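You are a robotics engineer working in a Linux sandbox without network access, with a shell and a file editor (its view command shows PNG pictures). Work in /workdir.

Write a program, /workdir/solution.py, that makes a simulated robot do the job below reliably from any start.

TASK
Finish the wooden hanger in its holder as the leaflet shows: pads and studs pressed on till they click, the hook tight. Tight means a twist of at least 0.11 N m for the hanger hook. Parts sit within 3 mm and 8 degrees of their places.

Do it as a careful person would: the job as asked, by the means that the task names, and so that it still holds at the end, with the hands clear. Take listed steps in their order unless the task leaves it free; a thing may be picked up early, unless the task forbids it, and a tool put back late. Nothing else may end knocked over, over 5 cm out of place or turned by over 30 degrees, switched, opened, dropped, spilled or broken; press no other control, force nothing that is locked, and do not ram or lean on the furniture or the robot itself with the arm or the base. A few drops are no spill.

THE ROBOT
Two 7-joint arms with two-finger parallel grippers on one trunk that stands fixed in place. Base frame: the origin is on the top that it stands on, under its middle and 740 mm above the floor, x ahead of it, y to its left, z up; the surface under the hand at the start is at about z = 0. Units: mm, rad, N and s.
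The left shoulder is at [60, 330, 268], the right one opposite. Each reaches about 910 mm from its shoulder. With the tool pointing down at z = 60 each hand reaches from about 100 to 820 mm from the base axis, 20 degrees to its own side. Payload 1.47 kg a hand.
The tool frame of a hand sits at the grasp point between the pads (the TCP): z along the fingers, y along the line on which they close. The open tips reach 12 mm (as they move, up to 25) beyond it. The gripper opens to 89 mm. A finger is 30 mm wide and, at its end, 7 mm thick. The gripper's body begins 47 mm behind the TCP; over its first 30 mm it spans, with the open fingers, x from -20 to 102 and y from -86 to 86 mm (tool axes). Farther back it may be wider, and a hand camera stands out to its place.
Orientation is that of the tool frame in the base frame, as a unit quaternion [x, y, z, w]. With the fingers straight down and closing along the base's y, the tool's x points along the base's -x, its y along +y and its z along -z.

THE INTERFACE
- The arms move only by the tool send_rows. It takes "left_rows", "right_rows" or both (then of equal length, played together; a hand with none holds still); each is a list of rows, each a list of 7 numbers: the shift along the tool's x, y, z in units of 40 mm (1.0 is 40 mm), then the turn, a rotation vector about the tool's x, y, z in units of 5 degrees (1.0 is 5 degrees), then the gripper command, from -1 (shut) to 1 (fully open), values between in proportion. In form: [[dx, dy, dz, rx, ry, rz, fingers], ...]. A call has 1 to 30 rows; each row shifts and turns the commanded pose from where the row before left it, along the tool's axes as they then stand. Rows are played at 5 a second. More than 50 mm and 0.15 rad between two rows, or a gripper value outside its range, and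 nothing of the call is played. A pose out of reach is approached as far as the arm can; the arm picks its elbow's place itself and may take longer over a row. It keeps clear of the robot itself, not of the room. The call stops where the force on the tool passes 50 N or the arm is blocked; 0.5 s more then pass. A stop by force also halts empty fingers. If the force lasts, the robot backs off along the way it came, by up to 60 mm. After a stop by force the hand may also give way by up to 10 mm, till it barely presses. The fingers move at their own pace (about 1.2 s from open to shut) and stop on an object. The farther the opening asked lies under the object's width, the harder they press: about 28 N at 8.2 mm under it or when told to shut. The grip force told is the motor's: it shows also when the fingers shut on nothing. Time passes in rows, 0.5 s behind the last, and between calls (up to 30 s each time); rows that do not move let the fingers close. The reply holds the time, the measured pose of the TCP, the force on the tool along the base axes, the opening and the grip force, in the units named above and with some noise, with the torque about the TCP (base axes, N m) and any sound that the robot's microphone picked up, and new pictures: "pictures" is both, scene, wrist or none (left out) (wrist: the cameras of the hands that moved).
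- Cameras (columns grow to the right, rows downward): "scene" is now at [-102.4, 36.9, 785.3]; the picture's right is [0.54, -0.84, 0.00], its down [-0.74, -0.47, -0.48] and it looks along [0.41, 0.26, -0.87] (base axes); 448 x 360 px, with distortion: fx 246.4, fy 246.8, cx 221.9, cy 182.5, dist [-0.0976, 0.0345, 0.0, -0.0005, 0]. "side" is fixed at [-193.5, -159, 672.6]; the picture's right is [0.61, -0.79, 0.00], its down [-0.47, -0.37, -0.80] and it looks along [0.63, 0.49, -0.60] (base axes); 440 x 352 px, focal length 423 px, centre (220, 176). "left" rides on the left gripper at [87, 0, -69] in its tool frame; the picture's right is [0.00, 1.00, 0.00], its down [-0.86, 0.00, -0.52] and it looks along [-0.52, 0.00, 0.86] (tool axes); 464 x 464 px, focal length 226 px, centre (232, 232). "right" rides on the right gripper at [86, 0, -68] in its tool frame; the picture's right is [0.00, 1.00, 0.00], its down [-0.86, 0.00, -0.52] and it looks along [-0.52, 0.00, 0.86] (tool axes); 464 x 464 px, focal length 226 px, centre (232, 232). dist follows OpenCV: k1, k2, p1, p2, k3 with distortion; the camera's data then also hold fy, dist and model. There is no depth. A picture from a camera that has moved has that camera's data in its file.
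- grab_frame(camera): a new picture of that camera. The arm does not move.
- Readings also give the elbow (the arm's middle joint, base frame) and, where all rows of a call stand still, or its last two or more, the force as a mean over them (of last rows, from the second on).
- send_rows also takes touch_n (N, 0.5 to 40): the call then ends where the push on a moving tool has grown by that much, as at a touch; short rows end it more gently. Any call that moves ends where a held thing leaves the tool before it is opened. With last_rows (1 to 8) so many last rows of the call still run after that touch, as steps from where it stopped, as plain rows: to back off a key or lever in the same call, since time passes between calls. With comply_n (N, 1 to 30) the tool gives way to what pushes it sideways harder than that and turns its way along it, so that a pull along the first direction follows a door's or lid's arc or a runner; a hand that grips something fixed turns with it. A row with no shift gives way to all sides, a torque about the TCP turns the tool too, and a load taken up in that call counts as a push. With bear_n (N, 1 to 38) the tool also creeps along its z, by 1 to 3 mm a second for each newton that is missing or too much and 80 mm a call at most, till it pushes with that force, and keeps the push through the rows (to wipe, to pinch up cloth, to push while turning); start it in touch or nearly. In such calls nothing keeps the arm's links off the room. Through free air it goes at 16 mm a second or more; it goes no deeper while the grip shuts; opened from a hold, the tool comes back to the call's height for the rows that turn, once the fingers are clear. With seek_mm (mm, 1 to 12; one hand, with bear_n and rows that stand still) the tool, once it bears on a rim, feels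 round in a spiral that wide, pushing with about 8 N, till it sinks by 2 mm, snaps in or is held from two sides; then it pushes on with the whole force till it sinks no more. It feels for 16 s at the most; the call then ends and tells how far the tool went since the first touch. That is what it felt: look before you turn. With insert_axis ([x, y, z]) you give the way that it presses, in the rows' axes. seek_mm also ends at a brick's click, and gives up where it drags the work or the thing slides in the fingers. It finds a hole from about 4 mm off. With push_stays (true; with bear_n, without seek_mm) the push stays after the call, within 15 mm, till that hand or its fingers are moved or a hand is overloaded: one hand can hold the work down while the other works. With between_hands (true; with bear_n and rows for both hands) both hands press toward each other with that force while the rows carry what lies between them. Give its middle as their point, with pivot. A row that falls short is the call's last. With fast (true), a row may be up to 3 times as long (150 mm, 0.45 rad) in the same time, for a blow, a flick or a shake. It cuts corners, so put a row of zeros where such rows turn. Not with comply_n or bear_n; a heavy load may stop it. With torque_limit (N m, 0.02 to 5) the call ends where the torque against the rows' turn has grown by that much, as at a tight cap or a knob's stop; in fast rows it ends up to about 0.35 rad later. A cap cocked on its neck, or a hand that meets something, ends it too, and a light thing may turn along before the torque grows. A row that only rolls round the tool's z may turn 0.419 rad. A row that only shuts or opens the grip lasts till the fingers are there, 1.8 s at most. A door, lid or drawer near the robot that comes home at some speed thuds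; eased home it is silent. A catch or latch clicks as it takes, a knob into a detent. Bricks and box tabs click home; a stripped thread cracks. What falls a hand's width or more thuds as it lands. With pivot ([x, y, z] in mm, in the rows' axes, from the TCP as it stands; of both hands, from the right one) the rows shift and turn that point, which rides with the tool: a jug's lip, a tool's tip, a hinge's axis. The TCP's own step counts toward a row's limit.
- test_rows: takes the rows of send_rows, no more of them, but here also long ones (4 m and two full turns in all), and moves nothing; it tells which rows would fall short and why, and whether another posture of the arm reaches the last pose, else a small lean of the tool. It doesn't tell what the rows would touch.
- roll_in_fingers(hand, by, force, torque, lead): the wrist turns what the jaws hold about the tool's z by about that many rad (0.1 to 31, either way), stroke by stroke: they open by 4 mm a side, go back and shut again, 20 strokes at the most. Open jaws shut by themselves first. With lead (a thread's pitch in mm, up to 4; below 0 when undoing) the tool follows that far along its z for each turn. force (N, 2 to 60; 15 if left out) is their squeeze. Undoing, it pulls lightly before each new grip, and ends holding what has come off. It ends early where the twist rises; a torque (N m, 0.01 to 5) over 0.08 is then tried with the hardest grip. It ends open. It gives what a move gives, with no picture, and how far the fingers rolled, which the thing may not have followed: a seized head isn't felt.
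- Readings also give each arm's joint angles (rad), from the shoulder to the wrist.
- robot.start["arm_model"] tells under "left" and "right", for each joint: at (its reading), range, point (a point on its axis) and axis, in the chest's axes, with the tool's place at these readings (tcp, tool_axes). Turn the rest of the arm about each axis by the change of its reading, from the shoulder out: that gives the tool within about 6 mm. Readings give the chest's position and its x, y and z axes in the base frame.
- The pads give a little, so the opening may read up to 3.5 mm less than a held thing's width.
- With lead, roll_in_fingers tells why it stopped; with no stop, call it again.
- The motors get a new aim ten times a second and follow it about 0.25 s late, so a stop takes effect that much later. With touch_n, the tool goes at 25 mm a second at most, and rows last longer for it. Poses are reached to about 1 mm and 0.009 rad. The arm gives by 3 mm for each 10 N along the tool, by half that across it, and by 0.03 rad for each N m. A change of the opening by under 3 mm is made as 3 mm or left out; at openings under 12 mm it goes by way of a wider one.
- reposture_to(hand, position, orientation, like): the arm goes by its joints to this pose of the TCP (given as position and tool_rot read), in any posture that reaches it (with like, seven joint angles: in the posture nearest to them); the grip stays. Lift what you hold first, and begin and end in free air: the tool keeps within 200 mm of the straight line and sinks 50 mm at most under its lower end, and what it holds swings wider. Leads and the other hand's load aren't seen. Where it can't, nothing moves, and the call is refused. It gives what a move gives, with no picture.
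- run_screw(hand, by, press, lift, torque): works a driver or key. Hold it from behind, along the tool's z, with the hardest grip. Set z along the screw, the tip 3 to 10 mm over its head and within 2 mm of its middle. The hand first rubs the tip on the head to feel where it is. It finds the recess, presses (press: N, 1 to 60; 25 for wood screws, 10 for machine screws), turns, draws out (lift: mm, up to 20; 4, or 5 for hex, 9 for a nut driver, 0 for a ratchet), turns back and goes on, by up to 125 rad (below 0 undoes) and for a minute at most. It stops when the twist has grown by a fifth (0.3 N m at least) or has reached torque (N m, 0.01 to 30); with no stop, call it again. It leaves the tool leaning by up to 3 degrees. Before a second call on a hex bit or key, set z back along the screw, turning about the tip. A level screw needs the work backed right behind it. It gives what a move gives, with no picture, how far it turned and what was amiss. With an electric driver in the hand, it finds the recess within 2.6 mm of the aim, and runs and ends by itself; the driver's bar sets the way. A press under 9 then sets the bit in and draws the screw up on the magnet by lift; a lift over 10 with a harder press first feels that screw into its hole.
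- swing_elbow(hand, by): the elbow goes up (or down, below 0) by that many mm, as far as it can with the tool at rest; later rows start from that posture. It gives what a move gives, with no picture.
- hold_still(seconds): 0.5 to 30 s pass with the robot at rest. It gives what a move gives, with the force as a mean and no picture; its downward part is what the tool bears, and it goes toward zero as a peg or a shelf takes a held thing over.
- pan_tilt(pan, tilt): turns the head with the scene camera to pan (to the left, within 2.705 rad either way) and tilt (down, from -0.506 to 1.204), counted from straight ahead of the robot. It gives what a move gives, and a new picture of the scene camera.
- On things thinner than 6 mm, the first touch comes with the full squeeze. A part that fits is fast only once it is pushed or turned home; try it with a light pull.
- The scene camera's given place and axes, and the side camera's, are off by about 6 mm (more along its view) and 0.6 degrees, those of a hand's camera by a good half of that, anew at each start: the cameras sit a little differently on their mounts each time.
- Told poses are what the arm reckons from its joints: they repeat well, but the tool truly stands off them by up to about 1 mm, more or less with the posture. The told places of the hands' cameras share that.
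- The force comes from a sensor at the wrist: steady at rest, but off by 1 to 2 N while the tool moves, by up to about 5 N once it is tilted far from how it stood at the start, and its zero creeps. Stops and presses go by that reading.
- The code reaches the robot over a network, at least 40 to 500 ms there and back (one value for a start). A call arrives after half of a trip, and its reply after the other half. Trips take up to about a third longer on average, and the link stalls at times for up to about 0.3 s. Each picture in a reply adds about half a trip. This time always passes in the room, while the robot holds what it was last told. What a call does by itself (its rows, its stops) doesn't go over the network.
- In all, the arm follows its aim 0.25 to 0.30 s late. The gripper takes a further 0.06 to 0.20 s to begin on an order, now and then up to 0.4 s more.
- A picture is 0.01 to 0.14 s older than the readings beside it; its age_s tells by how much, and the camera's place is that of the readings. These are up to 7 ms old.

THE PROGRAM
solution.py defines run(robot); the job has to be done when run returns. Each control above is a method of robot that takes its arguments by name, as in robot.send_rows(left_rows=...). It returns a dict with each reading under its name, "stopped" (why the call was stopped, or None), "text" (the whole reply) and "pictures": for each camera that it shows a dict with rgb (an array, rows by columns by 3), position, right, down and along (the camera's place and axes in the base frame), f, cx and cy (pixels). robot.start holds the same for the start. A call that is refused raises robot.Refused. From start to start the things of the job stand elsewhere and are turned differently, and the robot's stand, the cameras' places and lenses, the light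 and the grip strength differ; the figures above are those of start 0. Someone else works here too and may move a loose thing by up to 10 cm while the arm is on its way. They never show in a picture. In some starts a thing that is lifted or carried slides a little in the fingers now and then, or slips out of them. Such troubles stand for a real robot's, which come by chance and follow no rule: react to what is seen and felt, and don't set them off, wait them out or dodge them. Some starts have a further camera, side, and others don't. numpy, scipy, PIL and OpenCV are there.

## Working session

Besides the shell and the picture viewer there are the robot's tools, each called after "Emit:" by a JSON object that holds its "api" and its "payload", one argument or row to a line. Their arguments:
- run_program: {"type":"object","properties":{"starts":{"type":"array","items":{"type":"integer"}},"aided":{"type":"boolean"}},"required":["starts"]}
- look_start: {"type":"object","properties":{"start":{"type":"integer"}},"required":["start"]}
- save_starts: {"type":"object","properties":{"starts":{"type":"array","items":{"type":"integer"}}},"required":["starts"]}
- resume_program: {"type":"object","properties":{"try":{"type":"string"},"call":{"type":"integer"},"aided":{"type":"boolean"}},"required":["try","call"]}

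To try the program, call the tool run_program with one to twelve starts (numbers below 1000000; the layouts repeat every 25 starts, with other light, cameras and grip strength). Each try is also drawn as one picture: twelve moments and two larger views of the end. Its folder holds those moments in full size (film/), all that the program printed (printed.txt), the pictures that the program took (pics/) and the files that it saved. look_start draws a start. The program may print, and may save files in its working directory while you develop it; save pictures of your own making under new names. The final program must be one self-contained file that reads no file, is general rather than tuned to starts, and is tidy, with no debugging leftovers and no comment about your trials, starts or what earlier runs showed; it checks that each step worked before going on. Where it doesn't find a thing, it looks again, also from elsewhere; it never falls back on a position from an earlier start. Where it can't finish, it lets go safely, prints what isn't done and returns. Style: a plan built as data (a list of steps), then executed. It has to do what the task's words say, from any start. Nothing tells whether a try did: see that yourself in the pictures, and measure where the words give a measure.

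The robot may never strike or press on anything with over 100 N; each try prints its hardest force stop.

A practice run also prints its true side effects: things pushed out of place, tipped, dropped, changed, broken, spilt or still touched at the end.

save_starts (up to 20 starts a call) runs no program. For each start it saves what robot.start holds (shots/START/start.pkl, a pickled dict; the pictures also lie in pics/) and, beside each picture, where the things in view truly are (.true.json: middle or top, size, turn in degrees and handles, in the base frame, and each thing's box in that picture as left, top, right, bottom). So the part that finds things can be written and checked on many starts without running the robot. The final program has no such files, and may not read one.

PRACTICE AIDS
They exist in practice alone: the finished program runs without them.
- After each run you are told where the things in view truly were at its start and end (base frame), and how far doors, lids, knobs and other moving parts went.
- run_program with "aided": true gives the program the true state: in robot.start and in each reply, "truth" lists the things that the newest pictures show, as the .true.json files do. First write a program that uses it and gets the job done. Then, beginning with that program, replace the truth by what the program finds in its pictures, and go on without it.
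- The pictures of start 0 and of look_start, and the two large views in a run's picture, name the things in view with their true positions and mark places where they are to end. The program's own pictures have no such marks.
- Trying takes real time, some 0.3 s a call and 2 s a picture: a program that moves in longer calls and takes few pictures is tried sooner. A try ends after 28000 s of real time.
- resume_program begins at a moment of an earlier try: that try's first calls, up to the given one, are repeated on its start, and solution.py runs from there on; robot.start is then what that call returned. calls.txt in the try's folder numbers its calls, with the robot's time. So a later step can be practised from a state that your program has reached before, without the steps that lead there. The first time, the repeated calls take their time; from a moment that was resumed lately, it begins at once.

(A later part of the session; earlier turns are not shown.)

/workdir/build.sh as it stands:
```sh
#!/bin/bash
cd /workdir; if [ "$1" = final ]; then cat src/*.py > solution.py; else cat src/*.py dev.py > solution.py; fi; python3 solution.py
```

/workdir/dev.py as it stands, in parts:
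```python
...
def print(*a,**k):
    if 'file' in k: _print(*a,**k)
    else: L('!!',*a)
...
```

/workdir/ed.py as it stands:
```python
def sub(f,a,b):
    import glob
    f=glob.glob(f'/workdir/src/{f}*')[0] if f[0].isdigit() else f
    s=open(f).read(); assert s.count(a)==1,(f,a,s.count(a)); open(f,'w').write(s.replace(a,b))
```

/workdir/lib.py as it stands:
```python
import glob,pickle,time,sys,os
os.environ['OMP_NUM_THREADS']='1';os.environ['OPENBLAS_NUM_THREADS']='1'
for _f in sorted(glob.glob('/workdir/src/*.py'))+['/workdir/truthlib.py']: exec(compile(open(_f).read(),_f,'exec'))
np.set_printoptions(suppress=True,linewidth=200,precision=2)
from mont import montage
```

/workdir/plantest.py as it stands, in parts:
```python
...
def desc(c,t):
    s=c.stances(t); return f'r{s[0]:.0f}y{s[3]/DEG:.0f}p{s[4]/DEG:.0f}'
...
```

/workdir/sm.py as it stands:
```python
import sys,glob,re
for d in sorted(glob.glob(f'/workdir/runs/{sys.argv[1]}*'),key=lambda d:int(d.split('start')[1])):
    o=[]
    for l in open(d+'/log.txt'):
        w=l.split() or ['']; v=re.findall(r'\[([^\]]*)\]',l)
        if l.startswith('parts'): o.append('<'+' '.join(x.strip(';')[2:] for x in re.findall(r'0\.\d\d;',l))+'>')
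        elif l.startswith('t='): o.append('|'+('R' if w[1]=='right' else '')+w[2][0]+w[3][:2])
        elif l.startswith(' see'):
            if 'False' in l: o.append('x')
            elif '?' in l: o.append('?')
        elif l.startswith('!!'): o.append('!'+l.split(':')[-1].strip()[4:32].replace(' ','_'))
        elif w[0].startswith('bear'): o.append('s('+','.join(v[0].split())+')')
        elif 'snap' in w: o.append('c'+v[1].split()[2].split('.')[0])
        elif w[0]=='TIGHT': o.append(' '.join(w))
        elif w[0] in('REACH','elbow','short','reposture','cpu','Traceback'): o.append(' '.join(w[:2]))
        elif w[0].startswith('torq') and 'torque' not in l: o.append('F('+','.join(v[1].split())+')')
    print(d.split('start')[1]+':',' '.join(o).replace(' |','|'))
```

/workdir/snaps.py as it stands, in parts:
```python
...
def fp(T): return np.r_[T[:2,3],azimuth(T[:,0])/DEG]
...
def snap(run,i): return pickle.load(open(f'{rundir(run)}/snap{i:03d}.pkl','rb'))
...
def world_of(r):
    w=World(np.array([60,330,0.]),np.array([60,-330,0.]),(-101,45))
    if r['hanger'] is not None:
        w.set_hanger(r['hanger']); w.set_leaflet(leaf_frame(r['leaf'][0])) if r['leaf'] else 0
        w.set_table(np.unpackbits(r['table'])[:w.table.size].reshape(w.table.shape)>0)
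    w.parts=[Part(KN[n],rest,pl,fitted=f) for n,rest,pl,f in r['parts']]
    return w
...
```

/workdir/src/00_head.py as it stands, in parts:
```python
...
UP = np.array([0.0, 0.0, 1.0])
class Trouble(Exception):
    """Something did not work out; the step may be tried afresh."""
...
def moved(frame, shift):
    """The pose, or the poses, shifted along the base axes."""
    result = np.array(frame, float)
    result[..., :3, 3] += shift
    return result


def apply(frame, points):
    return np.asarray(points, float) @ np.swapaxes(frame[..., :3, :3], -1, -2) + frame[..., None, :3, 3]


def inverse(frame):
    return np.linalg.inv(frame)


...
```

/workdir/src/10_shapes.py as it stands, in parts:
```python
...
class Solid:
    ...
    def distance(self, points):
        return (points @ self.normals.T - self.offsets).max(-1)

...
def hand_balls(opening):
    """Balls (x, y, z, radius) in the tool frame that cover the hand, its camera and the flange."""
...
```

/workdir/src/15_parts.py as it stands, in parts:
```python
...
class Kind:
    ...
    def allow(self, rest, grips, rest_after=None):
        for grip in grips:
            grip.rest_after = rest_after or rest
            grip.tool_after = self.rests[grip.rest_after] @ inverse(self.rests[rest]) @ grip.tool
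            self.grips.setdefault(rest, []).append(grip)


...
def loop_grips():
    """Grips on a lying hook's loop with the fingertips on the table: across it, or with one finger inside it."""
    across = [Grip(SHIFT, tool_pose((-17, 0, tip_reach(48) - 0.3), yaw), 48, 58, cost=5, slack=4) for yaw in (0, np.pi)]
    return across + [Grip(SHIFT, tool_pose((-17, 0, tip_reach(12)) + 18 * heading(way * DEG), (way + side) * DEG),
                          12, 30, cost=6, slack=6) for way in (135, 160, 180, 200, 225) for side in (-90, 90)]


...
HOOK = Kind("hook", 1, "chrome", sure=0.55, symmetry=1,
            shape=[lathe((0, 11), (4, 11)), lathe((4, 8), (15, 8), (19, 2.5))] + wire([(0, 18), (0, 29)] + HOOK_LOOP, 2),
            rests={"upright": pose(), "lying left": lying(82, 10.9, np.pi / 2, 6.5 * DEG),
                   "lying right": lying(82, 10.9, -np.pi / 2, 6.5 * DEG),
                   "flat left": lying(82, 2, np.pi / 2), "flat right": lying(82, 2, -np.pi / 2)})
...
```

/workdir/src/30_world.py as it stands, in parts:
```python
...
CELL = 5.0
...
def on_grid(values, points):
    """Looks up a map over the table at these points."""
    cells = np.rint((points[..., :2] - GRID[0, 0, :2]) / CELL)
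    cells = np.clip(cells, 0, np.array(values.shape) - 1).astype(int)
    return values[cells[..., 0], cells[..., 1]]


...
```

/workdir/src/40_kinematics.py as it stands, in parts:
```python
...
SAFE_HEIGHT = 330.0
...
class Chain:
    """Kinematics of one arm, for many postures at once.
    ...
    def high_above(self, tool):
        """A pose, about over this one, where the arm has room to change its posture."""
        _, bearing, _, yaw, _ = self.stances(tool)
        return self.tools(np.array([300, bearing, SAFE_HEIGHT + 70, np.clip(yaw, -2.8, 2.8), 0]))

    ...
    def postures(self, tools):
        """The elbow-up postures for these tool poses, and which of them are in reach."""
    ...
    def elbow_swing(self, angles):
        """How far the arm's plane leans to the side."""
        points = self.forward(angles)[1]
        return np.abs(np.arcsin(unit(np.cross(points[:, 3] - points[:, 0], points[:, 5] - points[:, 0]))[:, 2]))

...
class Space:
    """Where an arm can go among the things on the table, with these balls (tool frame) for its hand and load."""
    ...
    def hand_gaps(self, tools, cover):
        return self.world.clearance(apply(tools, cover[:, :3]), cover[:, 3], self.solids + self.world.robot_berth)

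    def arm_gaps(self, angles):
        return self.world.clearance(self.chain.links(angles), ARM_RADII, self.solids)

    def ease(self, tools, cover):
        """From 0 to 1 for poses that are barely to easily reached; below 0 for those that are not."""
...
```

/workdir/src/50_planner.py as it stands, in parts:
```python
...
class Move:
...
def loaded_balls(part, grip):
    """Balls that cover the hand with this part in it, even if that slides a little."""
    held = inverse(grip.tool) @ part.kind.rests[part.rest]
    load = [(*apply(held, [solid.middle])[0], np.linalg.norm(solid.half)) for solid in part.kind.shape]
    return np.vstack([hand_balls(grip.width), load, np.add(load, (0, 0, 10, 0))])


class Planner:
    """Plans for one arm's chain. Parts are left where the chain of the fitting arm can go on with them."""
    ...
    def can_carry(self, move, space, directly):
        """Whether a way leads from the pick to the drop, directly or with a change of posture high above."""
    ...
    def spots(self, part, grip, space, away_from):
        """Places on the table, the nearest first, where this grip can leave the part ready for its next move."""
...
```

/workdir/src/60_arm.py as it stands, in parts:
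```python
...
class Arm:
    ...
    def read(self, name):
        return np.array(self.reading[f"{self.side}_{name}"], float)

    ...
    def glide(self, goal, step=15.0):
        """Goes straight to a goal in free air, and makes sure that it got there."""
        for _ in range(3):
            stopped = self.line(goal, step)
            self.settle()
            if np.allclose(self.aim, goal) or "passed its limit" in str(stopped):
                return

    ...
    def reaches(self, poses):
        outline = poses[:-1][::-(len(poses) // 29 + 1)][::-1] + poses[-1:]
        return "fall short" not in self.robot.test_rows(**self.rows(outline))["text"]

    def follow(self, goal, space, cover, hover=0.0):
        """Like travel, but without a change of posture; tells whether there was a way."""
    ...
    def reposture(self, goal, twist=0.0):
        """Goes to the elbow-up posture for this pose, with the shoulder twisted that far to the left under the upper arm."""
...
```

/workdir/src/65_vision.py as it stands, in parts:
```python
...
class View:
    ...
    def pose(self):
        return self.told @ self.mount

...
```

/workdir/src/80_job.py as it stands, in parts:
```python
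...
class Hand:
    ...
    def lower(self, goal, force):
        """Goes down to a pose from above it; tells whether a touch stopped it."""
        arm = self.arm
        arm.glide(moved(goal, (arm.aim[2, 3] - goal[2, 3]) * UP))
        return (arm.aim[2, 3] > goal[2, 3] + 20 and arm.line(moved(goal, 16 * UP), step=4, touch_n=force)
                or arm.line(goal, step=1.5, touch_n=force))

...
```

```bash
cd /workdir && python3 sm.py 029
```

```text
10: <94 92 82 91 90 83> reposture left|RSst reposture right reposture left|Tst|Fst s(0.5,0.6,1.2) c23|Sst|Tst|Fst s(0.4,0.1,1.) c25|Spa|Fpa s(1.7,0.4,-0.2) c30|Spa reposture left|Fpa s(-0.6,0.3,0.6) c25|Fsi s(0.3,1.6,-0.1) !d_no_hook_that_the_fingers_c !d_no_hook_that_the_fingers_c !d_no_hook_that_the_fingers_c !d_no_hook_that_the_fingers_c !d_no_hook_that_the_fingers_c !d_no_hook_that_the_fingers_c !d_no_hook_that_the_fingers_c !d_no_hook_that_the_fingers_c !d_no_hook_that_the_fingers_c !d_no_hook_that_the_fingers_c !d_no_hook_that_the_fingers_c !d_no_hook_that_the_fingers_c !d_no_hook_that_the_fingers_c !d_no_hook_that_the_fingers_c !d_no_hook_that_the_fingers_c !d_no_hook_that_the_fingers_c !d_not_screw_the_hook_tight !w_the_hook_tight cpu 179
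11: <95 93 86 92 92 77>|Tst|Fst s(3.,-2.6,1.5) c28|Tst|Fst !stud_stopped_18.0_mm_above_h|Fst s(0.3,2.1,-0.4) c16|Fpa c26|Fpa !part_slipped_out_of_the_fing x x|Fpa s(0.8,-1.2,2.2) c29|Fsi s(1.7,-0.,-0.6)|Tho|Fho TIGHT True 0.26 -3.0 !he_hanger_is_finished. cpu 89
12: <94 93 86 92 90 72>|Sst|Tst|Fst s(1.4,-0.8,0.7) c23|Sst|Tst|Fst s(0.6,1.1,1.2) c23|Fpa s(3.3,1.7,0.4) c26|Spa|Fpa s(-2.4,-0.7,1.5) c29|Fsi s(-1.3,-1.2,-0.6)|Tho elbow 84>37|Fho F(0.,-2.5,0.2) TIGHT True 0.25 0.2 !he_hanger_is_finished. cpu 116
13: <94 93 87 93 92 76>|Sst|Tst|Fst s(1.2,-1.3,0.2) c29|Sst|Tst|Fst s(0.2,-1.,0.4) c16|Spa|Fpa s(2.9,1.4,0.7) c17|Spa|Fpa c17|Fsi|Tho|Fho TIGHT True 0.26 0.4 !he_hanger_is_finished. cpu 115
14: <94 94 86 92 91 75>|Sho|Sst|Tst|Fst c27|Tst|Fst c22|Fpa s(3.4,0.6,0.9) c23|Fpa s(-2.4,-0.5,1.3) c22|Fsi|Tho|Fho TIGHT True 0.22 -1.8 !he_hanger_is_finished. cpu 91
15: <95 94 83 93 91 76>|Sst|Tst|Fst s(-0.,-0.2,1.2) c22|Sst|Tst|Fst s(-1.4,-0.1,0.9) c23|Spa elbow 84>27|Fpa c30|Spa|Fpa s(-1.9,0.9,0.5) c30|Ssi|Fsi s(0.6,1.,-0.)|Sho|Tho|Fho s(0.6,-0.3,3.4) TIGHT True 0.21 -0.3 !he_hanger_is_finished. cpu 136
```

```bash
cd /workdir && grep "see.*hook" runs/029_start10/log.txt | head -3; cat > t7.py <<'E'
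from snaps import *
from plantest import desc
s0=pickle.load(open('shots/10/start.pkl','rb')); c=Chain(s0['arm_model']['left'],pose(s0['chest position']))
r=snap('029_start10',58); w=world_of(r); p=[p for p in w.parts if p.kind is HOOK][0]; print(p.rest,fp(p.place))
sp=Space(c,w,[p]); D=CELL*ndimage.distance_transform_edt(~w.table)
for g in HOOK.grips[p.rest]:
    T=p.place@g.tool; cov=np.vstack([hand_balls(g.opening),hand_balls(g.width)]); P=apply(T,cov[:,:3])
    gg=4*(P[:,2]-cov[:,3]+5-on_grid(w.heights,P)); k=gg.argmin()
    print(desc(c,T),g.width,'ease',sp.ease(T[None],cov).round(2),'ground',gg[k].round(1),cov[k],P[k].round(),on_grid(D,P[k]).round(),'tab',on_grid(w.table,apply(T,[(0,0,20)])[0]))
E
python3 t7.py
cat > offs.py <<'E'
from snaps import *
R={'pad':[],'stud':[]}
for d in sorted(glob.glob('runs/*')):
    S=sorted(glob.glob(d+'/snap*.pkl'))
    if not S or not os.path.exists(d+'/log.txt') or 'TIGHT' not in open(d+'/log.txt').read(): continue
    T=pickle.load(open(S[-1],'rb')).get('truth',[]); H=[t for t in T if 'wooden' in t['name']]
    if not H: continue
    for t in T:
        n=t['name'].split()[-1]
        if n in R: R[n].append(round(float(np.linalg.norm(np.subtract(t['centre'],H[0]['centre'])[:2])),1))
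for n in R: print(n,sorted(R[n]))
E
python3 offs.py
```

```text
 see [49, 50] True hook flat right [ 98.7 624.8  91.4] 0.82  ([100.0, 625.0, 2.0], 1.0, 90)
 see [50, 51] True hook flat right [ 98.2 624.4  90.6] 0.82  ([100.0, 625.0, 2.0], 1.0, 90)
 see [51, 52] True hook flat right [ 98.3 624.4  90.6] 0.82  ([100.0, 625.0, 2.0], 1.0, 90)
flat right [ 98.39 624.49  90.66]
r280y9p-0 48 ease [-18.99] ground -189.9 [ 94.   0. -84.  24.] [ 98. 701. 107.] 57.0 tab True
r280y-171p-0 48 ease [-0.55] ground 10.8 [-14.   -27.5   20.85   4.  ] [126. 622.   2.] 0.0 tab True
r266y51p-0 12 ease [0.82] ground 12.0 [-14.    -9.5   22.88   4.  ] [ 89. 578.   2.] 0.0 tab True
r266y-129p-0 12 ease [0.82] ground 12.0 [-14.    -9.5   22.88   4.  ] [ 83. 611.   2.] 0.0 tab True
r263y78p-0 12 ease [0.82] ground 12.0 [-14.    -9.5   22.88   4.  ] [103. 577.   2.] 0.0 tab True
r263y-102p-0 12 ease [0.82] ground 12.0 [-14.    -9.5   22.88   4.  ] [ 83. 604.   2.] 0.0 tab True
r262y99p-0 12 ease [0.82] ground 12.0 [-14.    -9.5   22.88   4.  ] [113. 580.   2.] 0.0 tab True
r262y-81p-0 12 ease [0.82] ground 12.0 [-14.    -9.5   22.88   4.  ] [ 85. 599.   2.] 0.0 tab True
r265y120p-0 12 ease [0.82] ground 12.0 [-14.    -9.5   22.88   4.  ] [121. 587.   2.] 0.0 tab True
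r265y-60p-0 12 ease [0.82] ground 12.0 [-14.    -9.5   22.88   4.  ] [ 88. 595.   2.] 0.0 tab True
r270y147p-0 12 ease [0.82] ground 12.0 [-14.    -9.5   22.88   4.  ] [128. 598.   2.] 0.0 tab True
r270y-33p-0 12 ease [0.82] ground 12.0 [-14.    -9.5   22.88   4.  ] [ 95. 592.   2.] 0.0 tab True
pad [123.2, 123.2, 123.2, 123.2, 123.3, 123.3, 123.4, 123.7, 123.7, 123.7, 123.7, 123.7, 123.8, 123.8, 123.8, 123.8, 123.8, 123.9, 123.9, 124.0, 124.0, 124.0, 124.1, 124.1, 124.1, 124.1, 124.1, 124.1, 124.2, 124.3, 124.3, 124.3, 124.4, 124.5]
stud [66.3, 66.5, 66.6, 66.8, 66.9, 66.9, 66.9, 66.9, 66.9, 66.9, 66.9, 67.0, 67.0, 67.0, 67.1, 67.1, 67.1, 67.1, 67.1, 67.1, 67.1, 67.1, 67.1, 67.1, 67.1, 67.2, 67.2, 67.2, 67.2, 67.5, 67.5, 67.5, 67.7, 67.7]
```

```bash
cd /workdir && cat >> t7.py <<'E'
print('----')
g=HOOK.grips[p.rest][4]; T=p.place@g.tool; cov=np.vstack([hand_balls(g.opening),hand_balls(g.width)])
print(sp.hand_gaps(T[None],cov)); P=apply(T,cov[:,:3])
for i,s in enumerate(sp.solids+w.robot_berth):
    d=(s.distance(P)-cov[:,3]).min()
    if d<15: print(i,d,s.middle)
for l in (0,55):
    a,ok=c.postures(moved(T[None],l*UP)); print(a.round(2).tolist(),sp.arm_gaps(a),c.elbow_swing(a))
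pl=Planner(c,c,w); print(len(list(itertools.islice(pl.spots(p,g,sp,None),5))))
for t in itertools.islice(pl.spots(p,g,sp,None),3):
    m=Move(p,g,t); print(fp(t),pl.can_carry(m,sp,True),pl.can_carry(m,sp,False),sp.hand_gaps(moved(T[None],55*UP),loaded_balls(p,g)))
E
python3 t7.py | sed -n '/----/,$p'
```

```text
----
[10.]
[[-1.45, -0.19, 0.0, 2.98, -0.0, 0.36, 1.36]] [10.] [0.]
[[-1.45, -0.45, 0.0, 2.95, 0.0, 0.64, 1.36]] [10.] [0.]
0
```

```bash
cd /workdir && cat > e7.py <<'E'
from ed import sub
sub('15','''    def allow(self, rest, grips, rest_after=None):
        for grip in grips:
            grip.rest_after = rest_after or rest
            grip.tool_after = self.rests[grip.rest_after] @ inverse(self.rests[rest]) @ grip.tool
            self.grips.setdefault(rest, []).append(grip)
''','''    def allow(self, rest, grips, rest_after=None, rise=0.0):
        """Adds grips that turn it into the rest after, or set it down that much higher and let it settle into it."""
        rest_after = rest_after or rest
        motion = pose(rise * UP) if rise else self.rests[rest_after] @ inverse(self.rests[rest])
        self.grips.setdefault(rest, []).extend(replace(grip, rest_after=rest_after, tool_after=motion @ grip.tool) for grip in grips)
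''')
sub('15','loop_grips(), f"lying {hook_side}")','loop_grips(), f"lying {hook_side}", rise=9)')
sub('10','((67, 78), (125, 50))','((67, 78), (124, 50))')
sub('80','(-125, 0, 38)','(-124, 0, 38)')
sub('80','((125, 0, 38)','((124, 0, 38)')
E
python3 e7.py && ./build.sh && python3 t7.py | tail -4; grep -n "left stud\|Fst\|stopped 18" -B6 runs/029_start11/log.txt | cut -c1-170 | head -12
```

```text
5
[310. 160.  45.] True True [-10.74]
[275. 195. 105.] True True [-10.74]
[170. 125. 165.] True True [-10.74]
16- see [18, 19, 20] True stud lying [366.4  83.2  67.3] 0.89  ([367.0, 83.0, 8.0], 69.0, 89)
17- see [21, 22] True stud upright [344.5  54.8  -3.4] 0.84  ([345.0, 55.0, 13.0], 76.0, 0)
18-t=306.4 left FIT stud r396b-44z30y56p-0 w 16 36 -> r420b-23z108y-78p-0 [ 447.2  167.5 -115.9]
19- see [21, 22, 23] True stud upright [344.5  55.    0. ] 0.87  ([345.0, 55.0, 13.0], 76.0, 0)
20-  held 24 [446.1 167.4 163.2] 14.9 ([448.0, 167.0, 138.0], -39.0, 14)
21-    touc2.5 [-0.1 -0.3 18. ] F [0.6 0.4 0.3] o 14.9  
22:!! press on the right stud: the stud stopped 18.0 mm above home
```

Emit:
{"api": "run_program", "payload": {
  "starts": [10,16,17,18,19,21,22],
  "aided": true
}}

```text
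start 10: the program ran to its end; ended at 1143 s after 613 calls; force stops 0; side effects: none; picture: runs/030_start10/film.png
truly, at the start (base frame, mm): size ring middle [35.0, 553.0, 8.0], turned -137.0 degrees; shoulder pad middle [5.0, 470.0, 15.0], turned -92.0 degrees; strap stud middle [219.0, 350.0, 8.0], turned 42.0 degrees; shoulder pad middle [150.0, 399.0, 15.0], turned -57.0 degrees; strap stud middle [219.0, 202.0, 8.0], turned -154.0 degrees; hanger hook middle [100.0, 625.0, 2.0], turned 1.0 degrees; small blue t-shirt middle [388.0, -74.0, 24.0], its own corners (two of the hem, then the upper outer ends) [[365.0, -57.0, 2.0], [314.0, -25.0, 3.0], [331.0, -11.0, 4.0], [453.0, -103.0, 1.0]], the middle of its top edge [364.0, 43.0, 2.0], 26% lying open; small wooden hanger middle [245.0, 435.0, 75.0], turned -76.0 degrees
truly, at the end (base frame, mm): size ring middle [245.0, 435.0, 118.0], turned -126.0 degrees; shoulder pad middle [215.0, 555.0, 53.0], turned -77.0 degrees; strap stud middle [229.0, 500.0, 91.0], turned 95.0 degrees; shoulder pad middle [275.0, 314.0, 53.0], turned -76.0 degrees; strap stud middle [261.0, 370.0, 91.0], turned -105.0 degrees; hanger hook middle [245.0, 435.0, 167.0], turned -75.0 degrees; folded orange t-shirt middle [447.0, -412.0, 30.0], turned -74.0 degrees; folded white t-shirt middle [455.0, -417.0, 10.0], turned -77.0 degrees; cedar block middle [303.0, -670.0, 9.0], turned -84.0 degrees; wool soap middle [197.0, -698.0, 10.0], turned -70.0 degrees

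start 16: the program ran to its end; ended at 1011 s after 524 calls; force stops 0; side effects: none; picture: runs/030_start16/film.png
truly, at the start (base frame, mm): size ring middle [329.0, 314.0, 8.0], turned -20.0 degrees; shoulder pad middle [154.0, 148.0, 15.0], turned 109.0 degrees; strap stud middle [365.0, 473.0, 8.0], turned -167.0 degrees; shoulder pad middle [228.0, 315.0, 15.0], turned -71.0 degrees; strap stud middle [208.0, 517.0, 8.0], turned -81.0 degrees; hanger hook middle [280.0, 425.0, 7.0], turned -87.0 degrees; small wooden hanger middle [412.0, 338.0, 75.0], turned -91.0 degrees; small blue t-shirt middle [411.0, -191.0, 24.0], its own corners (two of the hem, then the upper outer ends) [[394.0, -169.0, 2.0], [353.0, -124.0, 3.0], [374.0, -115.0, 4.0], [466.0, -237.0, 1.0]], the middle of its top edge [421.0, -72.0, 2.0], 26% lying open; hanger leaflet middle [625.0, 310.0, 133.0], turned -95.0 degrees
truly, at the end (base frame, mm): size ring middle [412.0, 338.0, 118.0], turned -45.0 degrees; shoulder pad middle [408.0, 214.0, 53.0], turned 88.0 degrees; strap stud middle [414.0, 405.0, 91.0], turned 68.0 degrees; shoulder pad middle [415.0, 462.0, 53.0], turned 88.0 degrees; strap stud middle [410.0, 271.0, 91.0], turned -4.0 degrees; hanger hook middle [412.0, 338.0, 167.0], turned -91.0 degrees; folded orange t-shirt middle [377.0, -533.0, 30.0], turned -90.0 degrees; folded white t-shirt middle [384.0, -539.0, 10.0], turned -93.0 degrees; small blue t-shirt middle [411.0, -191.0, 24.0], its own corners (two of the hem, then the upper outer ends) [[394.0, -169.0, 2.0], [353.0, -124.0, 3.0], [374.0, -115.0, 4.0], [466.0, -237.0, 1.0]], the middle of its top edge [421.0, -72.0, 2.0], 26% lying open

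start 17: the program ran to its end; ended at 1105 s after 559 calls; force stops 0; side effects: none; picture: runs/030_start17/film.png
truly, at the start (base frame, mm): size ring middle [289.0, 238.0, 8.0], turned 72.0 degrees; shoulder pad middle [182.0, 462.0, 15.0], turned -22.0 degrees; strap stud middle [178.0, 241.0, 8.0], turned -91.0 degrees; shoulder pad middle [179.0, 154.0, 15.0], turned 136.0 degrees; strap stud middle [245.0, 336.0, 8.0], turned -161.0 degrees; hanger hook middle [227.0, 572.0, 7.0], turned 147.0 degrees; small blue t-shirt middle [446.0, -140.0, 24.0], its own corners (two of the hem, then the upper outer ends) [[424.0, -122.0, 2.0], [374.0, -87.0, 3.0], [393.0, -74.0, 4.0], [509.0, -172.0, 1.0]], the middle of its top edge [428.0, -21.0, 2.0], 26% lying open; hanger leaflet middle [553.0, 344.0, 133.0], turned -82.0 degrees
truly, at the end (base frame, mm): size ring middle [327.0, 375.0, 118.0], turned 169.0 degrees; shoulder pad middle [303.0, 497.0, 53.0], turned 101.0 degrees; strap stud middle [341.0, 310.0, 91.0], turned -118.0 degrees; shoulder pad middle [352.0, 254.0, 53.0], turned 102.0 degrees; strap stud middle [314.0, 441.0, 91.0], turned 12.0 degrees; hanger hook middle [327.0, 376.0, 167.0], turned -77.0 degrees; folded orange t-shirt middle [488.0, -480.0, 30.0], turned -77.0 degrees; folded white t-shirt middle [496.0, -485.0, 10.0], turned -80.0 degrees; small blue t-shirt middle [446.0, -140.0, 24.0], its own corners (two of the hem, then the upper outer ends) [[424.0, -122.0, 2.0], [374.0, -87.0, 3.0], [393.0, -74.0, 4.0], [509.0, -172.0, 1.0]], the middle of its top edge [428.0, -21.0, 2.0], 26% lying open; cedar block middle [333.0, -731.0, 9.0], turned -86.0 degrees

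start 18: the program ran to its end; ended at 1023 s after 523 calls; force stops 0; side effects: none; picture: runs/030_start18/film.png
truly, at the start (base frame, mm): size ring middle [243.0, 455.0, 8.0], turned 78.0 degrees; shoulder pad middle [308.0, 441.0, 15.0], turned 113.0 degrees; strap stud middle [302.0, 309.0, 8.0], turned -119.0 degrees; shoulder pad middle [232.0, 278.0, 15.0], turned 80.0 degrees; strap stud middle [181.0, 249.0, 8.0], turned 118.0 degrees; hanger hook middle [251.0, 554.0, 7.0], turned -122.0 degrees; hanger leaflet middle [576.0, 223.0, 133.0], turned -93.0 degrees; small wooden hanger middle [394.0, 327.0, 75.0], turned -92.0 degrees; small blue t-shirt middle [388.0, -202.0, 24.0], its own corners (two of the hem, then the upper outer ends) [[372.0, -179.0, 2.0], [331.0, -134.0, 3.0], [352.0, -125.0, 4.0], [443.0, -248.0, 1.0]], the middle of its top edge [399.0, -82.0, 2.0], 26% lying open
truly, at the end (base frame, mm): size ring middle [394.0, 328.0, 118.0], turned -47.0 degrees; shoulder pad middle [398.0, 452.0, 53.0], turned -92.0 degrees; strap stud middle [396.0, 395.0, 91.0], turned -179.0 degrees; shoulder pad middle [389.0, 204.0, 53.0], turned -92.0 degrees; strap stud middle [391.0, 261.0, 91.0], turned -19.0 degrees; hanger hook middle [394.0, 328.0, 167.0], turned -91.0 degrees; folded orange t-shirt middle [350.0, -543.0, 30.0], turned -91.0 degrees; folded white t-shirt middle [357.0, -549.0, 10.0], turned -93.0 degrees; small blue t-shirt middle [388.0, -202.0, 24.0], its own corners (two of the hem, then the upper outer ends) [[372.0, -179.0, 2.0], [331.0, -134.0, 3.0], [352.0, -125.0, 4.0], [443.0, -248.0, 1.0]], the middle of its top edge [399.0, -82.0, 2.0], 26% lying open

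start 19: the program ran to its end; ended at 1517 s after 842 calls; force stops 0; side effects: none; picture: runs/030_start19/film.png
truly, at the start (base frame, mm): size ring middle [468.0, 617.0, 8.0], turned 47.0 degrees; shoulder pad middle [196.0, 433.0, 15.0], turned -167.0 degrees; strap stud middle [331.0, 119.0, 8.0], turned 164.0 degrees; shoulder pad middle [196.0, 341.0, 15.0], turned 15.0 degrees; strap stud middle [205.0, 600.0, 8.0], turned -24.0 degrees; hanger hook middle [291.0, 401.0, 7.0], turned -149.0 degrees; small blue t-shirt middle [398.0, -104.0, 24.0], its own corners (two of the hem, then the upper outer ends) [[381.0, -81.0, 2.0], [340.0, -36.0, 3.0], [361.0, -27.0, 4.0], [453.0, -149.0, 1.0]], the middle of its top edge [408.0, 16.0, 2.0], 26% lying open; hanger leaflet middle [592.0, 334.0, 133.0], turned -99.0 degrees
truly, at the end (base frame, mm): size ring middle [398.0, 426.0, 118.0], turned 86.0 degrees; shoulder pad middle [402.0, 550.0, 53.0], turned 88.0 degrees; strap stud middle [397.0, 359.0, 91.0], turned -52.0 degrees; shoulder pad middle [395.0, 302.0, 53.0], turned -91.0 degrees; strap stud middle [400.0, 493.0, 91.0], turned 57.0 degrees; hanger hook middle [398.0, 426.0, 167.0], turned -90.0 degrees; folded orange t-shirt middle [364.0, -445.0, 30.0], turned -90.0 degrees; folded white t-shirt middle [370.0, -451.0, 10.0], turned -93.0 degrees; cedar block middle [156.0, -655.0, 9.0], turned -99.0 degrees

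start 21: the program ran to its end; ended at 1088 s after 566 calls; force stops 0; side effects: none; picture: runs/030_start21/film.png
truly, at the start (base frame, mm): size ring middle [279.0, 368.0, 8.0], turned 2.0 degrees; shoulder pad middle [114.0, 171.0, 15.0], turned -134.0 degrees; strap stud middle [247.0, 169.0, 8.0], turned 119.0 degrees; shoulder pad middle [282.0, 274.0, 15.0], turned -88.0 degrees; strap stud middle [312.0, 94.0, 8.0], turned -107.0 degrees; hanger hook middle [223.0, 466.0, 7.0], turned -50.0 degrees; hanger leaflet middle [532.0, 311.0, 133.0], turned -94.0 degrees; small wooden hanger middle [351.0, 329.0, 75.0], turned -86.0 degrees; small blue t-shirt middle [397.0, -197.0, 24.0], its own corners (two of the hem, then the upper outer ends) [[378.0, -177.0, 2.0], [333.0, -135.0, 3.0], [354.0, -125.0, 4.0], [456.0, -238.0, 1.0]], the middle of its top edge [396.0, -78.0, 2.0], 26% lying open
truly, at the end (base frame, mm): size ring middle [351.0, 329.0, 118.0], turned -59.0 degrees; shoulder pad middle [358.0, 206.0, 53.0], turned 94.0 degrees; strap stud middle [347.0, 396.0, 91.0], turned -121.0 degrees; shoulder pad middle [343.0, 453.0, 53.0], turned 93.0 degrees; strap stud middle [355.0, 263.0, 91.0], turned 128.0 degrees; hanger hook middle [351.0, 329.0, 167.0], turned -85.0 degrees; folded orange t-shirt middle [393.0, -541.0, 30.0], turned -85.0 degrees; folded white t-shirt middle [400.0, -546.0, 10.0], turned -88.0 degrees; small blue t-shirt middle [397.0, -197.0, 24.0], its own corners (two of the hem, then the upper outer ends) [[378.0, -177.0, 2.0], [333.0, -135.0, 3.0], [354.0, -125.0, 4.0], [456.0, -238.0, 1.0]], the middle of its top edge [396.0, -78.0, 2.0], 26% lying open

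start 22: the program ran to its end; ended at 1420 s after 689 calls; force stops 0; side effects: none; picture: runs/030_start22/film.png
truly, at the start (base frame, mm): size ring middle [247.0, 579.0, 8.0], turned -135.0 degrees; shoulder pad middle [234.0, 418.0, 15.0], turned 120.0 degrees; strap stud middle [278.0, 312.0, 8.0], turned -36.0 degrees; shoulder pad middle [193.0, 265.0, 15.0], turned -53.0 degrees; strap stud middle [272.0, 152.0, 8.0], turned 36.0 degrees; hanger hook middle [331.0, 355.0, 7.0], turned -170.0 degrees; small blue t-shirt middle [376.0, -160.0, 24.0], its own corners (two of the hem, then the upper outer ends) [[360.0, -137.0, 2.0], [320.0, -90.0, 3.0], [341.0, -82.0, 4.0], [429.0, -207.0, 1.0]], the middle of its top edge [389.0, -41.0, 2.0], 26% lying open; hanger leaflet middle [569.0, 292.0, 133.0], turned -98.0 degrees
truly, at the end (base frame, mm): size ring middle [393.0, 369.0, 118.0], turned -121.0 degrees; shoulder pad middle [400.0, 493.0, 53.0], turned -93.0 degrees; strap stud middle [397.0, 436.0, 91.0], turned 79.0 degrees; shoulder pad middle [385.0, 246.0, 53.0], turned -92.0 degrees; strap stud middle [389.0, 303.0, 91.0], turned -35.0 degrees; hanger hook middle [393.0, 370.0, 167.0], turned -92.0 degrees; folded orange t-shirt middle [331.0, -500.0, 30.0], turned -92.0 degrees; folded white t-shirt middle [337.0, -507.0, 10.0], turned -94.0 degrees; small blue t-shirt middle [376.0, -160.0, 24.0], its own corners (two of the hem, then the upper outer ends) [[360.0, -137.0, 2.0], [320.0, -90.0, 3.0], [341.0, -82.0, 4.0], [429.0, -207.0, 1.0]], the middle of its top edge [389.0, -41.0, 2.0], 26% lying open
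```

```bash
cd /workdir && python3 sm.py 030
```

```text
10: <94 93 83 92 90 83> reposture left|RSst reposture right reposture left|Tst|Fst s(0.8,0.2,0.5) c23|Sst !stud_does_not_lie_as_it_seem x x|Tst|Fst c20|Spa|Fpa s(-0.6,-1.3,8.8) s(1.5,0.5,1.1) c30 !d_no_pad_that_the_fingers_ca !d_no_pad_that_the_fingers_ca|Spa short left short left short left short left short left short left short left short left reposture left|Fpa s(0.6,-0.6,0.2) c25|Fsi s(0.2,1.1,-0.4)|Sho x|Tho|Fho TIGHT True 0.22 -0.5 !he_hanger_is_finished. cpu 152
16: <94 93 80 90 88 76>|Sst|Tst|Fst s(2.5,2.5,-0.5) c15|Sst|Tst|Fst s(0.8,1.5,1.1) c16|Spa|Fpa s(1.3,0.,1.3) c29|Spa|Fpa s(-1.,0.,1.1) c29|Fsi|Sho|Tho|Fho F(-1.1,-2.9,1.) TIGHT True 0.22 -1.1 !he_hanger_is_finished. cpu 151
17: <95 93 83 92 91 74>|Sst|Tst|Fst s(1.7,0.6,0.7) c10|Sst|Tst short left elbow 55>10|Fst s(-1.6,-0.4,0.1) c23|Spa|Fpa c27|Spa|Fpa c25|Fsi s(1.3,-3.9,0.2)|Sho|Tho|Fho s(0.7,-0.7,3.1) F(-0.4,-2.6,0.1) TIGHT True 0.21 0.4 !he_hanger_is_finished. cpu 142
18: <95 94 83 93 91 75>|Sst|Tst x|Fst s(0.2,0.1,1.) c29|Tst|Fst s(-0.8,0.9,0.7) c11|Fpa s(1.6,0.6,0.1) c31 x x|Fpa c24|Fsi x|Sho|Tho|Fho !hook_stopped_33.0_mm_above_h|Fho TIGHT True 0.21 -0.5 !he_hanger_is_finished. cpu 123
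19: <94 94 86 93 90 72>|Tst|Fst !stud_is_not_on_its_pin x x x ? x|Sst|Tst|Fst c29|Sst|Tst|Fst s(-0.3,-0.1,-1.) c19|Spa !pad_does_not_lie_as_it_seeme x x|Fpa s(1.3,-0.8,0.8) c22|Spa|Fpa s(-1.9,-1.1,0.8) c22|Fsi s(-0.1,1.,-1.)|Sho !part_slipped_out_of_the_fing|Sho|Tho !part_slipped_out_of_the_fing x|Tho|Fho !part_slipped_out_of_the_fing x|Tho !part_slipped_out_of_the_fing x x x|Sho elbow 63>16 !part_slipped_out_of_the_fing x x x x !hook_is_not_where_it_was <78>|Tho elbow 59>10 REACH r309b-32z26y75p-63 !fingers_met_something_on_the x|Tho|Fho TIGHT True 0.25 -0.2 !he_hanger_is_finished. cpu 205
21: <94 93 81 91 83 76>|Tst !part_slipped_out_of_the_fing x x|Tst elbow 72>55 elbow 81>21|Fst c17 x|Sst !part_slipped_out_of_the_fing|Tst|Fst s(-1.7,-0.1,0.6) c15|Spa|Fpa s(1.,-0.8,1.2) c17|Spa|Fpa s(-1.5,-1.1,1.) c30|Fsi|Sho|Tho|Fho TIGHT True 0.21 -0.4 !he_hanger_is_finished. cpu 149
22: <95 95 85 90 89 74>|Sst|Tst|Fst c23 x|Tst|Fst s(-0.2,1.2,0.9) c17|Spa|Fpa !part_slipped_out_of_the_fing|Fpa s(0.2,0.3,1.) c17|Spa|Fpa !part_slipped_out_of_the_fing x x|Tpa|Tpa|Fpa !part_slipped_out_of_the_fing x x|Spa|Tpa|Fpa s(3.,0.6,1.6) c25|Fsi|Sho|Tho|Fho s(1.5,2.7,3.7) TIGHT True 0.27 -0.2 !he_hanger_is_finished. cpu 161
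```

```bash
cd /workdir && sed -n '7,20p' runs/030_start19/log.txt | cut -c1-150; echo ...; grep -v "^ see" runs/030_start19/log.txt | sed -n '/SHIFT hook/,$p' | cut -c1-150 | head -40; grep -h "slip at" -B3 runs/028_start6/log.txt runs/029*/log.txt runs/030_start2*/log.txt | grep "^t=\|slip" | cut -c1-100
```

```text
t=174.7 left FIT stud r273b67z30y-30p-0 w 16 36 -> r377b26z108y63p-0 [400.  492.6  58.7]
 see [14, 15, 16] True stud upright [169.  580.3   6.3] 0.88  ([170.0, 580.0, 13.0], -30.0, 0)
  held 17 [400.1 492.1 162.5] 9.9 ([401.0, 486.0, 195.0], 19.0, 19)
    touc2.5 [0.3 0.3 2.8] F [-0.4 -0.1  0.2] o 9.9  
!! press on the left stud: the stud is not on its pin
 see [18] False blind ([293.0, 443.0, 8.0], 68.0, 88)
 see [19] False blind ([293.0, 443.0, 8.0], 68.0, 88)
 see [19] False stud upright [400.  492.6   0. ] 0.88  ([293.0, 443.0, 8.0], 68.0, 88)
 see [20] True stud lying [293.4 443.7 156.8] 0.7 ? ([293.0, 443.0, 8.0], 68.0, 88)
 see [22] False blind ([293.0, 443.0, 8.0], 68.0, 88)
 see [21, 23] True stud lying [292.9 443.9 158.1] 0.87  ([293.0, 443.0, 8.0], 68.0, 88)
t=240.3 left SHIFT stud r267b27z26y41p-0 w 25 43 -> r325b-25z26y10p0 [345. 195.  75.]
 see [21, 23, 24] True stud lying [292.8 444.  158.1] 0.88  ([293.0, 443.0, 8.0], 68.0, 88)
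 see [25, 26] True stud lying [344.1 196.4  74.8] 0.88  ([345.0, 196.0, 8.0], -16.0, 87)
...
t=803.2 left SHIFT hook r251b9z26y-69p-0 w 22 40 -> r311b-28z26y73p-0 [310. 160.  45.]
!! screw the hook tight: the part slipped out of the fingers
  slip at [307.1 372.6  80.7] r251b10z81y-69p-0
t=837.9 left SHIFT hook r249b8z26y110p-0 w 22 40 -> r315b39z26y111p0 [275. 545. -30.]
t=884.7 left TURN hook r306b43z26y-75p-63 w 16 38 -> r279b46z28y-91p34 [ 240.  545. -135.]
!! screw the hook tight: the part slipped out of the fingers
  slip at [284.9 539.1  79.9] r307b43z80y-74p-63
t=933.8 left TURN hook r307b44z26y-72p-63 w 16 30 -> r279b46z28y-91p34 [ 240.  545. -135.]
t=986.7 left FIT hook r281b50z65y-13p-0 w 4 40 -> r352b16z191y83p-0 [398.5 425.6 -81.3]
!! screw the hook tight: the part slipped out of the fingers
  slip at [352.5 479.2 202.6] r328b27z203y52p-0
t=1028.7 left TURN hook r279b45z26y-86p-63 w 16 38 -> r279b46z28y-91p34 [240. 545.  45.]
!! screw the hook tight: the part slipped out of the fingers
  slip at [253.2 531.   83.3] r279b46z83y-91p33
t=1087.4 left SHIFT hook r339b54z26y-145p-0 w 22 40 -> r311b-28z26y73p-0 [310. 160.  45.]
  elbow 63>16 r311b-28z80y73p0 [2.829, 0.37, -2.276, 2.775, 0.463, 0.667, 0.929]
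!! screw the hook tight: the part slipped out of the fingers
  slip at [335.5 185.6  46.7] r311b-28z47y73p0
!! screw the hook tight: the hook is not where it was
parts [91, 92, 93, 94, 95, 96, 97] hook lying left [313. 159.  42.] 0.78;
t=1223.7 left TURN hook r308b-33z26y74p-63 w 16 30 -> r326b-36z28y81p34 [310. 125. 135.]
  elbow 59>10 r312b-32z87y70p-51 [3.046, 0.183, -1.967, 2.754, -0.958, 0.904, 2.51]
   REACH r309b-32z26y75p-63 [ 3.1 -1.  -1.9  2.5 -1.5  2.   3.1]
!! screw the hook tight: the fingers met something on their way to the hook
t=1274.0 left TURN hook r307b-32z26y75p-63 w 16 38 -> r311b-31z28y61p34 [310. 160. 120.]
t=1324.9 left FIT hook r303b-34z65y-18p-0 w 4 24 -> r352b16z191y83p-0 [398.5 425.6 -81.3]
  held 108 [398.2 424.9 245.5] 3.9 ([398.0, 424.0, 223.0], -82.0, 0)
    touc2.5 [0.3 0.2 3. ] F [-1.   0.   0.4] o 3.9  
    touc2.5 [ 0.5 -1.7  3.3] F [-0.6  0.8 -0.2] o 3.9  
    touc2.5 [0.4 3.  3.4] F [-1.2  0.1  0. ] o 3.9  
    torq0.1 [ 0.3 -0.2  0.1] F [-0.5 -0.4  0.1] o 3.9   the torque grew
    TIGHT True 0.25 -0.2
!! The hanger is finished.
cpu 205
t=636.1 left TURN hook r322b39z26y-130p-63 w 16 38 -> r344b42z28y-117p34 [ 310.  580. -165.]
!! screw the hook tight: the part slipped out of the fingers
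  slip at [315.2 562.2  62.3] r345b42z62y-117p33
t=516.5 left FIT pad r236b-62z32y11p-0 w 36 56 -> r435b-30z70y-71p-0 [436.2 110.6  79.1]
!! press on the right pad: the part slipped out of the fingers
  slip at [437.1 110.4 124.5] r436b-30z124y-71p0
t=127.2 left TURN stud r265b-42z27y161p-60 w 16 38 -> r293b-50z32y110p29 [240.  90.  60.]
!! press on the left stud: the part slipped out of the fingers
  slip at [249.7 105.9  87. ] r294b-50z87y110p28
t=313.7 left SHIFT stud r345b-43z26y-62p-0 w 16 34 -> r373b-40z26y70p-0 [345.  90.  30.]
!! press on the right stud: the part slipped out of the fingers
  slip at [320.2  93.6  80.7] r352b-42z81y-32p0
t=477.4 left FIT pad r261b34z32y86p-0 w 36 56 -> r376b26z70y61p-0 [398.9 493.4  87. ]
!! press on the left pad: the part slipped out of the fingers
  slip at [290.8 449.8 116.1] r260b27z116y66p-0
t=639.0 left FIT pad r274b-39z32y-21p-0 w 36 56 -> r336b-15z70y-79p-0 [385.7 245.7  87. ]
!! press on the right pad: the part slipped out of the fingers
  slip at [382.6 241.6 124.2] r334b-15z124y-76p0
t=798.5 left FIT pad r345b-44z32y89p-0 w 36 46 -> r336b-15z70y-79p-0 [385.7 245.7 -93. ]
!! press on the right pad: the part slipped out of the fingers
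  slip at [347.7 143.9 100.5] r343b-33z100y26p-0
```

```bash
cd /workdir && cat > e8.py <<'E'
from ed import sub
sub('60','''        if self.follow(goal, space, cover, hover):
            return
        ways_up = self.chain.high_above(self.aim), moved(self.aim, (SAFE_HEIGHT + 70 - self.aim[2, 3]) * UP)
        if not (any(self.follow(high, space, cover) for high in ways_up)
                and self.reposture(self.chain.high_above(goal)) and self.follow(goal, space, cover, hover)):
''','''        wound_up = np.abs(self.read("joint angles")[[0, 2]]).max() > 2.6 and not self.held
        if not wound_up and self.follow(goal, space, cover, hover):
            return
        ways_up = self.chain.high_above(self.aim), moved(self.aim, (SAFE_HEIGHT + 70 - self.aim[2, 3]) * UP)
        if any(self.follow(high, space, cover) for high in ways_up):
            self.reposture(self.chain.high_above(goal))
        if not self.follow(goal, space, cover, hover):
''')
sub('60','''                    self.glide(over)
                return True
''','''                    self.glide(over)
                return not hover or self.reaches([goal])
''')
sub('80','''    hand.lower(moved(seat, -3 * UP), force=2.5)
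''','''    if abs(arm.opening - arm.held) > 2:
        raise Trouble(f"the {name} has turned in the fingers")
    hand.lower(moved(seat, -3 * UP), force=2.5)
''')
E
python3 e8.py && ./build.sh; sed -n '/FIT pad/,$p' runs/030_start10/log.txt | cut -c1-200 | sed -n '8,30p'; grep "SHIFT pad" runs/029_start10/log.txt runs/022_start10/log.txt; cat why.py
```

```text
    touc19.0 [213.3 555.   91.6] F [-0.4 -1.7 30.5] o 0.0 snap 
 see [33, 41] True pad upright [148.9 397.8 123.3] 0.92  ([150.0, 399.0, 15.0], -57.0, 0)
!! press on the right pad: found no pad that the fingers can get at
 see [41, 42] True pad upright [149.  397.7 123.4] 0.92  ([150.0, 399.0, 15.0], -57.0, 0)
!! press on the right pad: found no pad that the fingers can get at
 see [42, 43] True pad upright [149.1 397.7 122.9] 0.92  ([150.0, 399.0, 15.0], -57.0, 0)
t=617.9 left SHIFT pad r119b47z30y-116p-58 w 44 52 -> r305b-29z30y62p-58 [ 345.  195. -135.]
  short left r119b47z85y-116p-58 of 17 16: the arm would meet the robot's body; short by 6.0 mm and 0.0 rad; no clear posture rea goal r119b47z30y-116p-58
  short left r119b47z85y-116p-58 of 18 17: the arm would meet the robot's body; short by 7.0 mm and 0.0 rad; no clear posture rea goal r119b47z30y-116p-58
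  short left r119b47z85y-116p-58 of 23 22: the arm would meet the robot's body; short by 7.0 mm and 0.0 rad; no clear posture rea goal r119b47z30y-116p-58
  short left r119b47z85y-116p-58 of 23 22: the arm would meet the robot's body; short by 7.0 mm and 0.0 rad; no clear posture rea goal r119b47z30y-116p-58
  short left r119b47z85y-116p-58 of 19 18: the arm would meet the robot's body; short by 7.0 mm and 0.0 rad; no clear posture rea goal r119b47z30y-116p-58
  short left r119b47z85y-116p-58 of 24 23: the arm would meet the robot's body; short by 7.0 mm and 0.0 rad; no clear posture rea goal r119b47z30y-116p-58
  short left r119b47z85y-116p-58 of 24 23: the arm would meet the robot's body; short by 7.0 mm and 0.0 rad; no clear posture rea goal r119b47z30y-116p-58
  short left r119b47z85y-116p-58 of 21 20: the arm would meet the robot's body; short by 7.0 mm and 0.0 rad; no clear posture rea goal r119b47z30y-116p-58
  reposture left True r300b47z400y-116p-0
 see [42, 43, 44] True pad upright [149.2 398.5 123.1] 0.92  ([150.0, 399.0, 15.0], -57.0, 0)
 see [45, 46] True pad upright [348.9 197.6  34.3] 0.9  ([349.0, 199.0, 15.0], 34.0, 0)
t=696.3 left FIT pad r318b-25z32y59p-0 w 36 56 -> r216b-4z70y-72p-0 [275.7 315.1 -75.5]
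 see [45, 46, 47] True pad upright [348.8 197.9  34.5] 0.92  ([349.0, 199.0, 15.0], 34.0, 0)
  held 48 [275.2 315.1 125. ] 36.0 ([276.0, 315.0, 109.0], -75.0, 0)
    touc2.5 [0.1 0.7 6.9] F [ 0.5 -0.8  0.6] o 36.0  
    bear8 seek4 [ 0.6 -0.6  0.2] F [ 0.7 -0.8  1.4] o 36.0   it sank and bea
runs/029_start10/log.txt:t=519.4 left SHIFT pad r151b112z33y-24p30 w 36 54 -> r276b139z33y11p30 [-145.  510.  150.]
runs/029_start10/log.txt:t=624.4 left SHIFT pad r120b47z30y-115p-58 w 44 52 -> r305b-29z30y62p-58 [ 345.  195. -135.]
runs/022_start10/log.txt:t=523.1 left SHIFT pad r151b112z33y-24p30 w 36 54 -> r275b139z33y-19p30 [-145.  510.  120.]
runs/022_start10/log.txt:t=634.0 left SHIFT pad r120b47z30y-116p-58 w 44 52 -> r305b-29z30y62p-58 [ 345.  195. -135.]
from plantest import *
def why(C,w,part,least=-3):
  for side,c in zip('LR',C):
    sp=Space(c,w,[part]); out=[]
    for g in part.kind.grips[part.rest]:
        t=(part.place@g.tool)[None]; cover=np.vstack([hand_balls(g.opening),hand_balls(g.width)])
        hg=sp.hand_gaps(t,cover)[0]
        if hg<least: continue
        a,reached=c.postures(t); s=c.stances(t[0])
        slack=(np.minimum(a-c.low,c.high-a)[:,:6]-JOINT_MARGINS)[0]
        out.append((-hg-20*reached[0],f'{side} w{g.width} o{g.opening} {desc(c,t[0])} hand {hg:.1f} {reached[0]} arm {sp.arm_gaps(a)[0]:.0f} j{slack.argmin()+1} {slack.min():.2f} w{a[0,5]:.2f} sw{c.elbow_swing(a)[0]/DEG:.0f} {sp.ease(t,cover)}'))
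    for o in sorted(out)[:6]: print(o[1])
if __name__=='__main__':
    C,w=make(10); why(C,w,[p for p in w.parts if p.kind is STUD][0])
```

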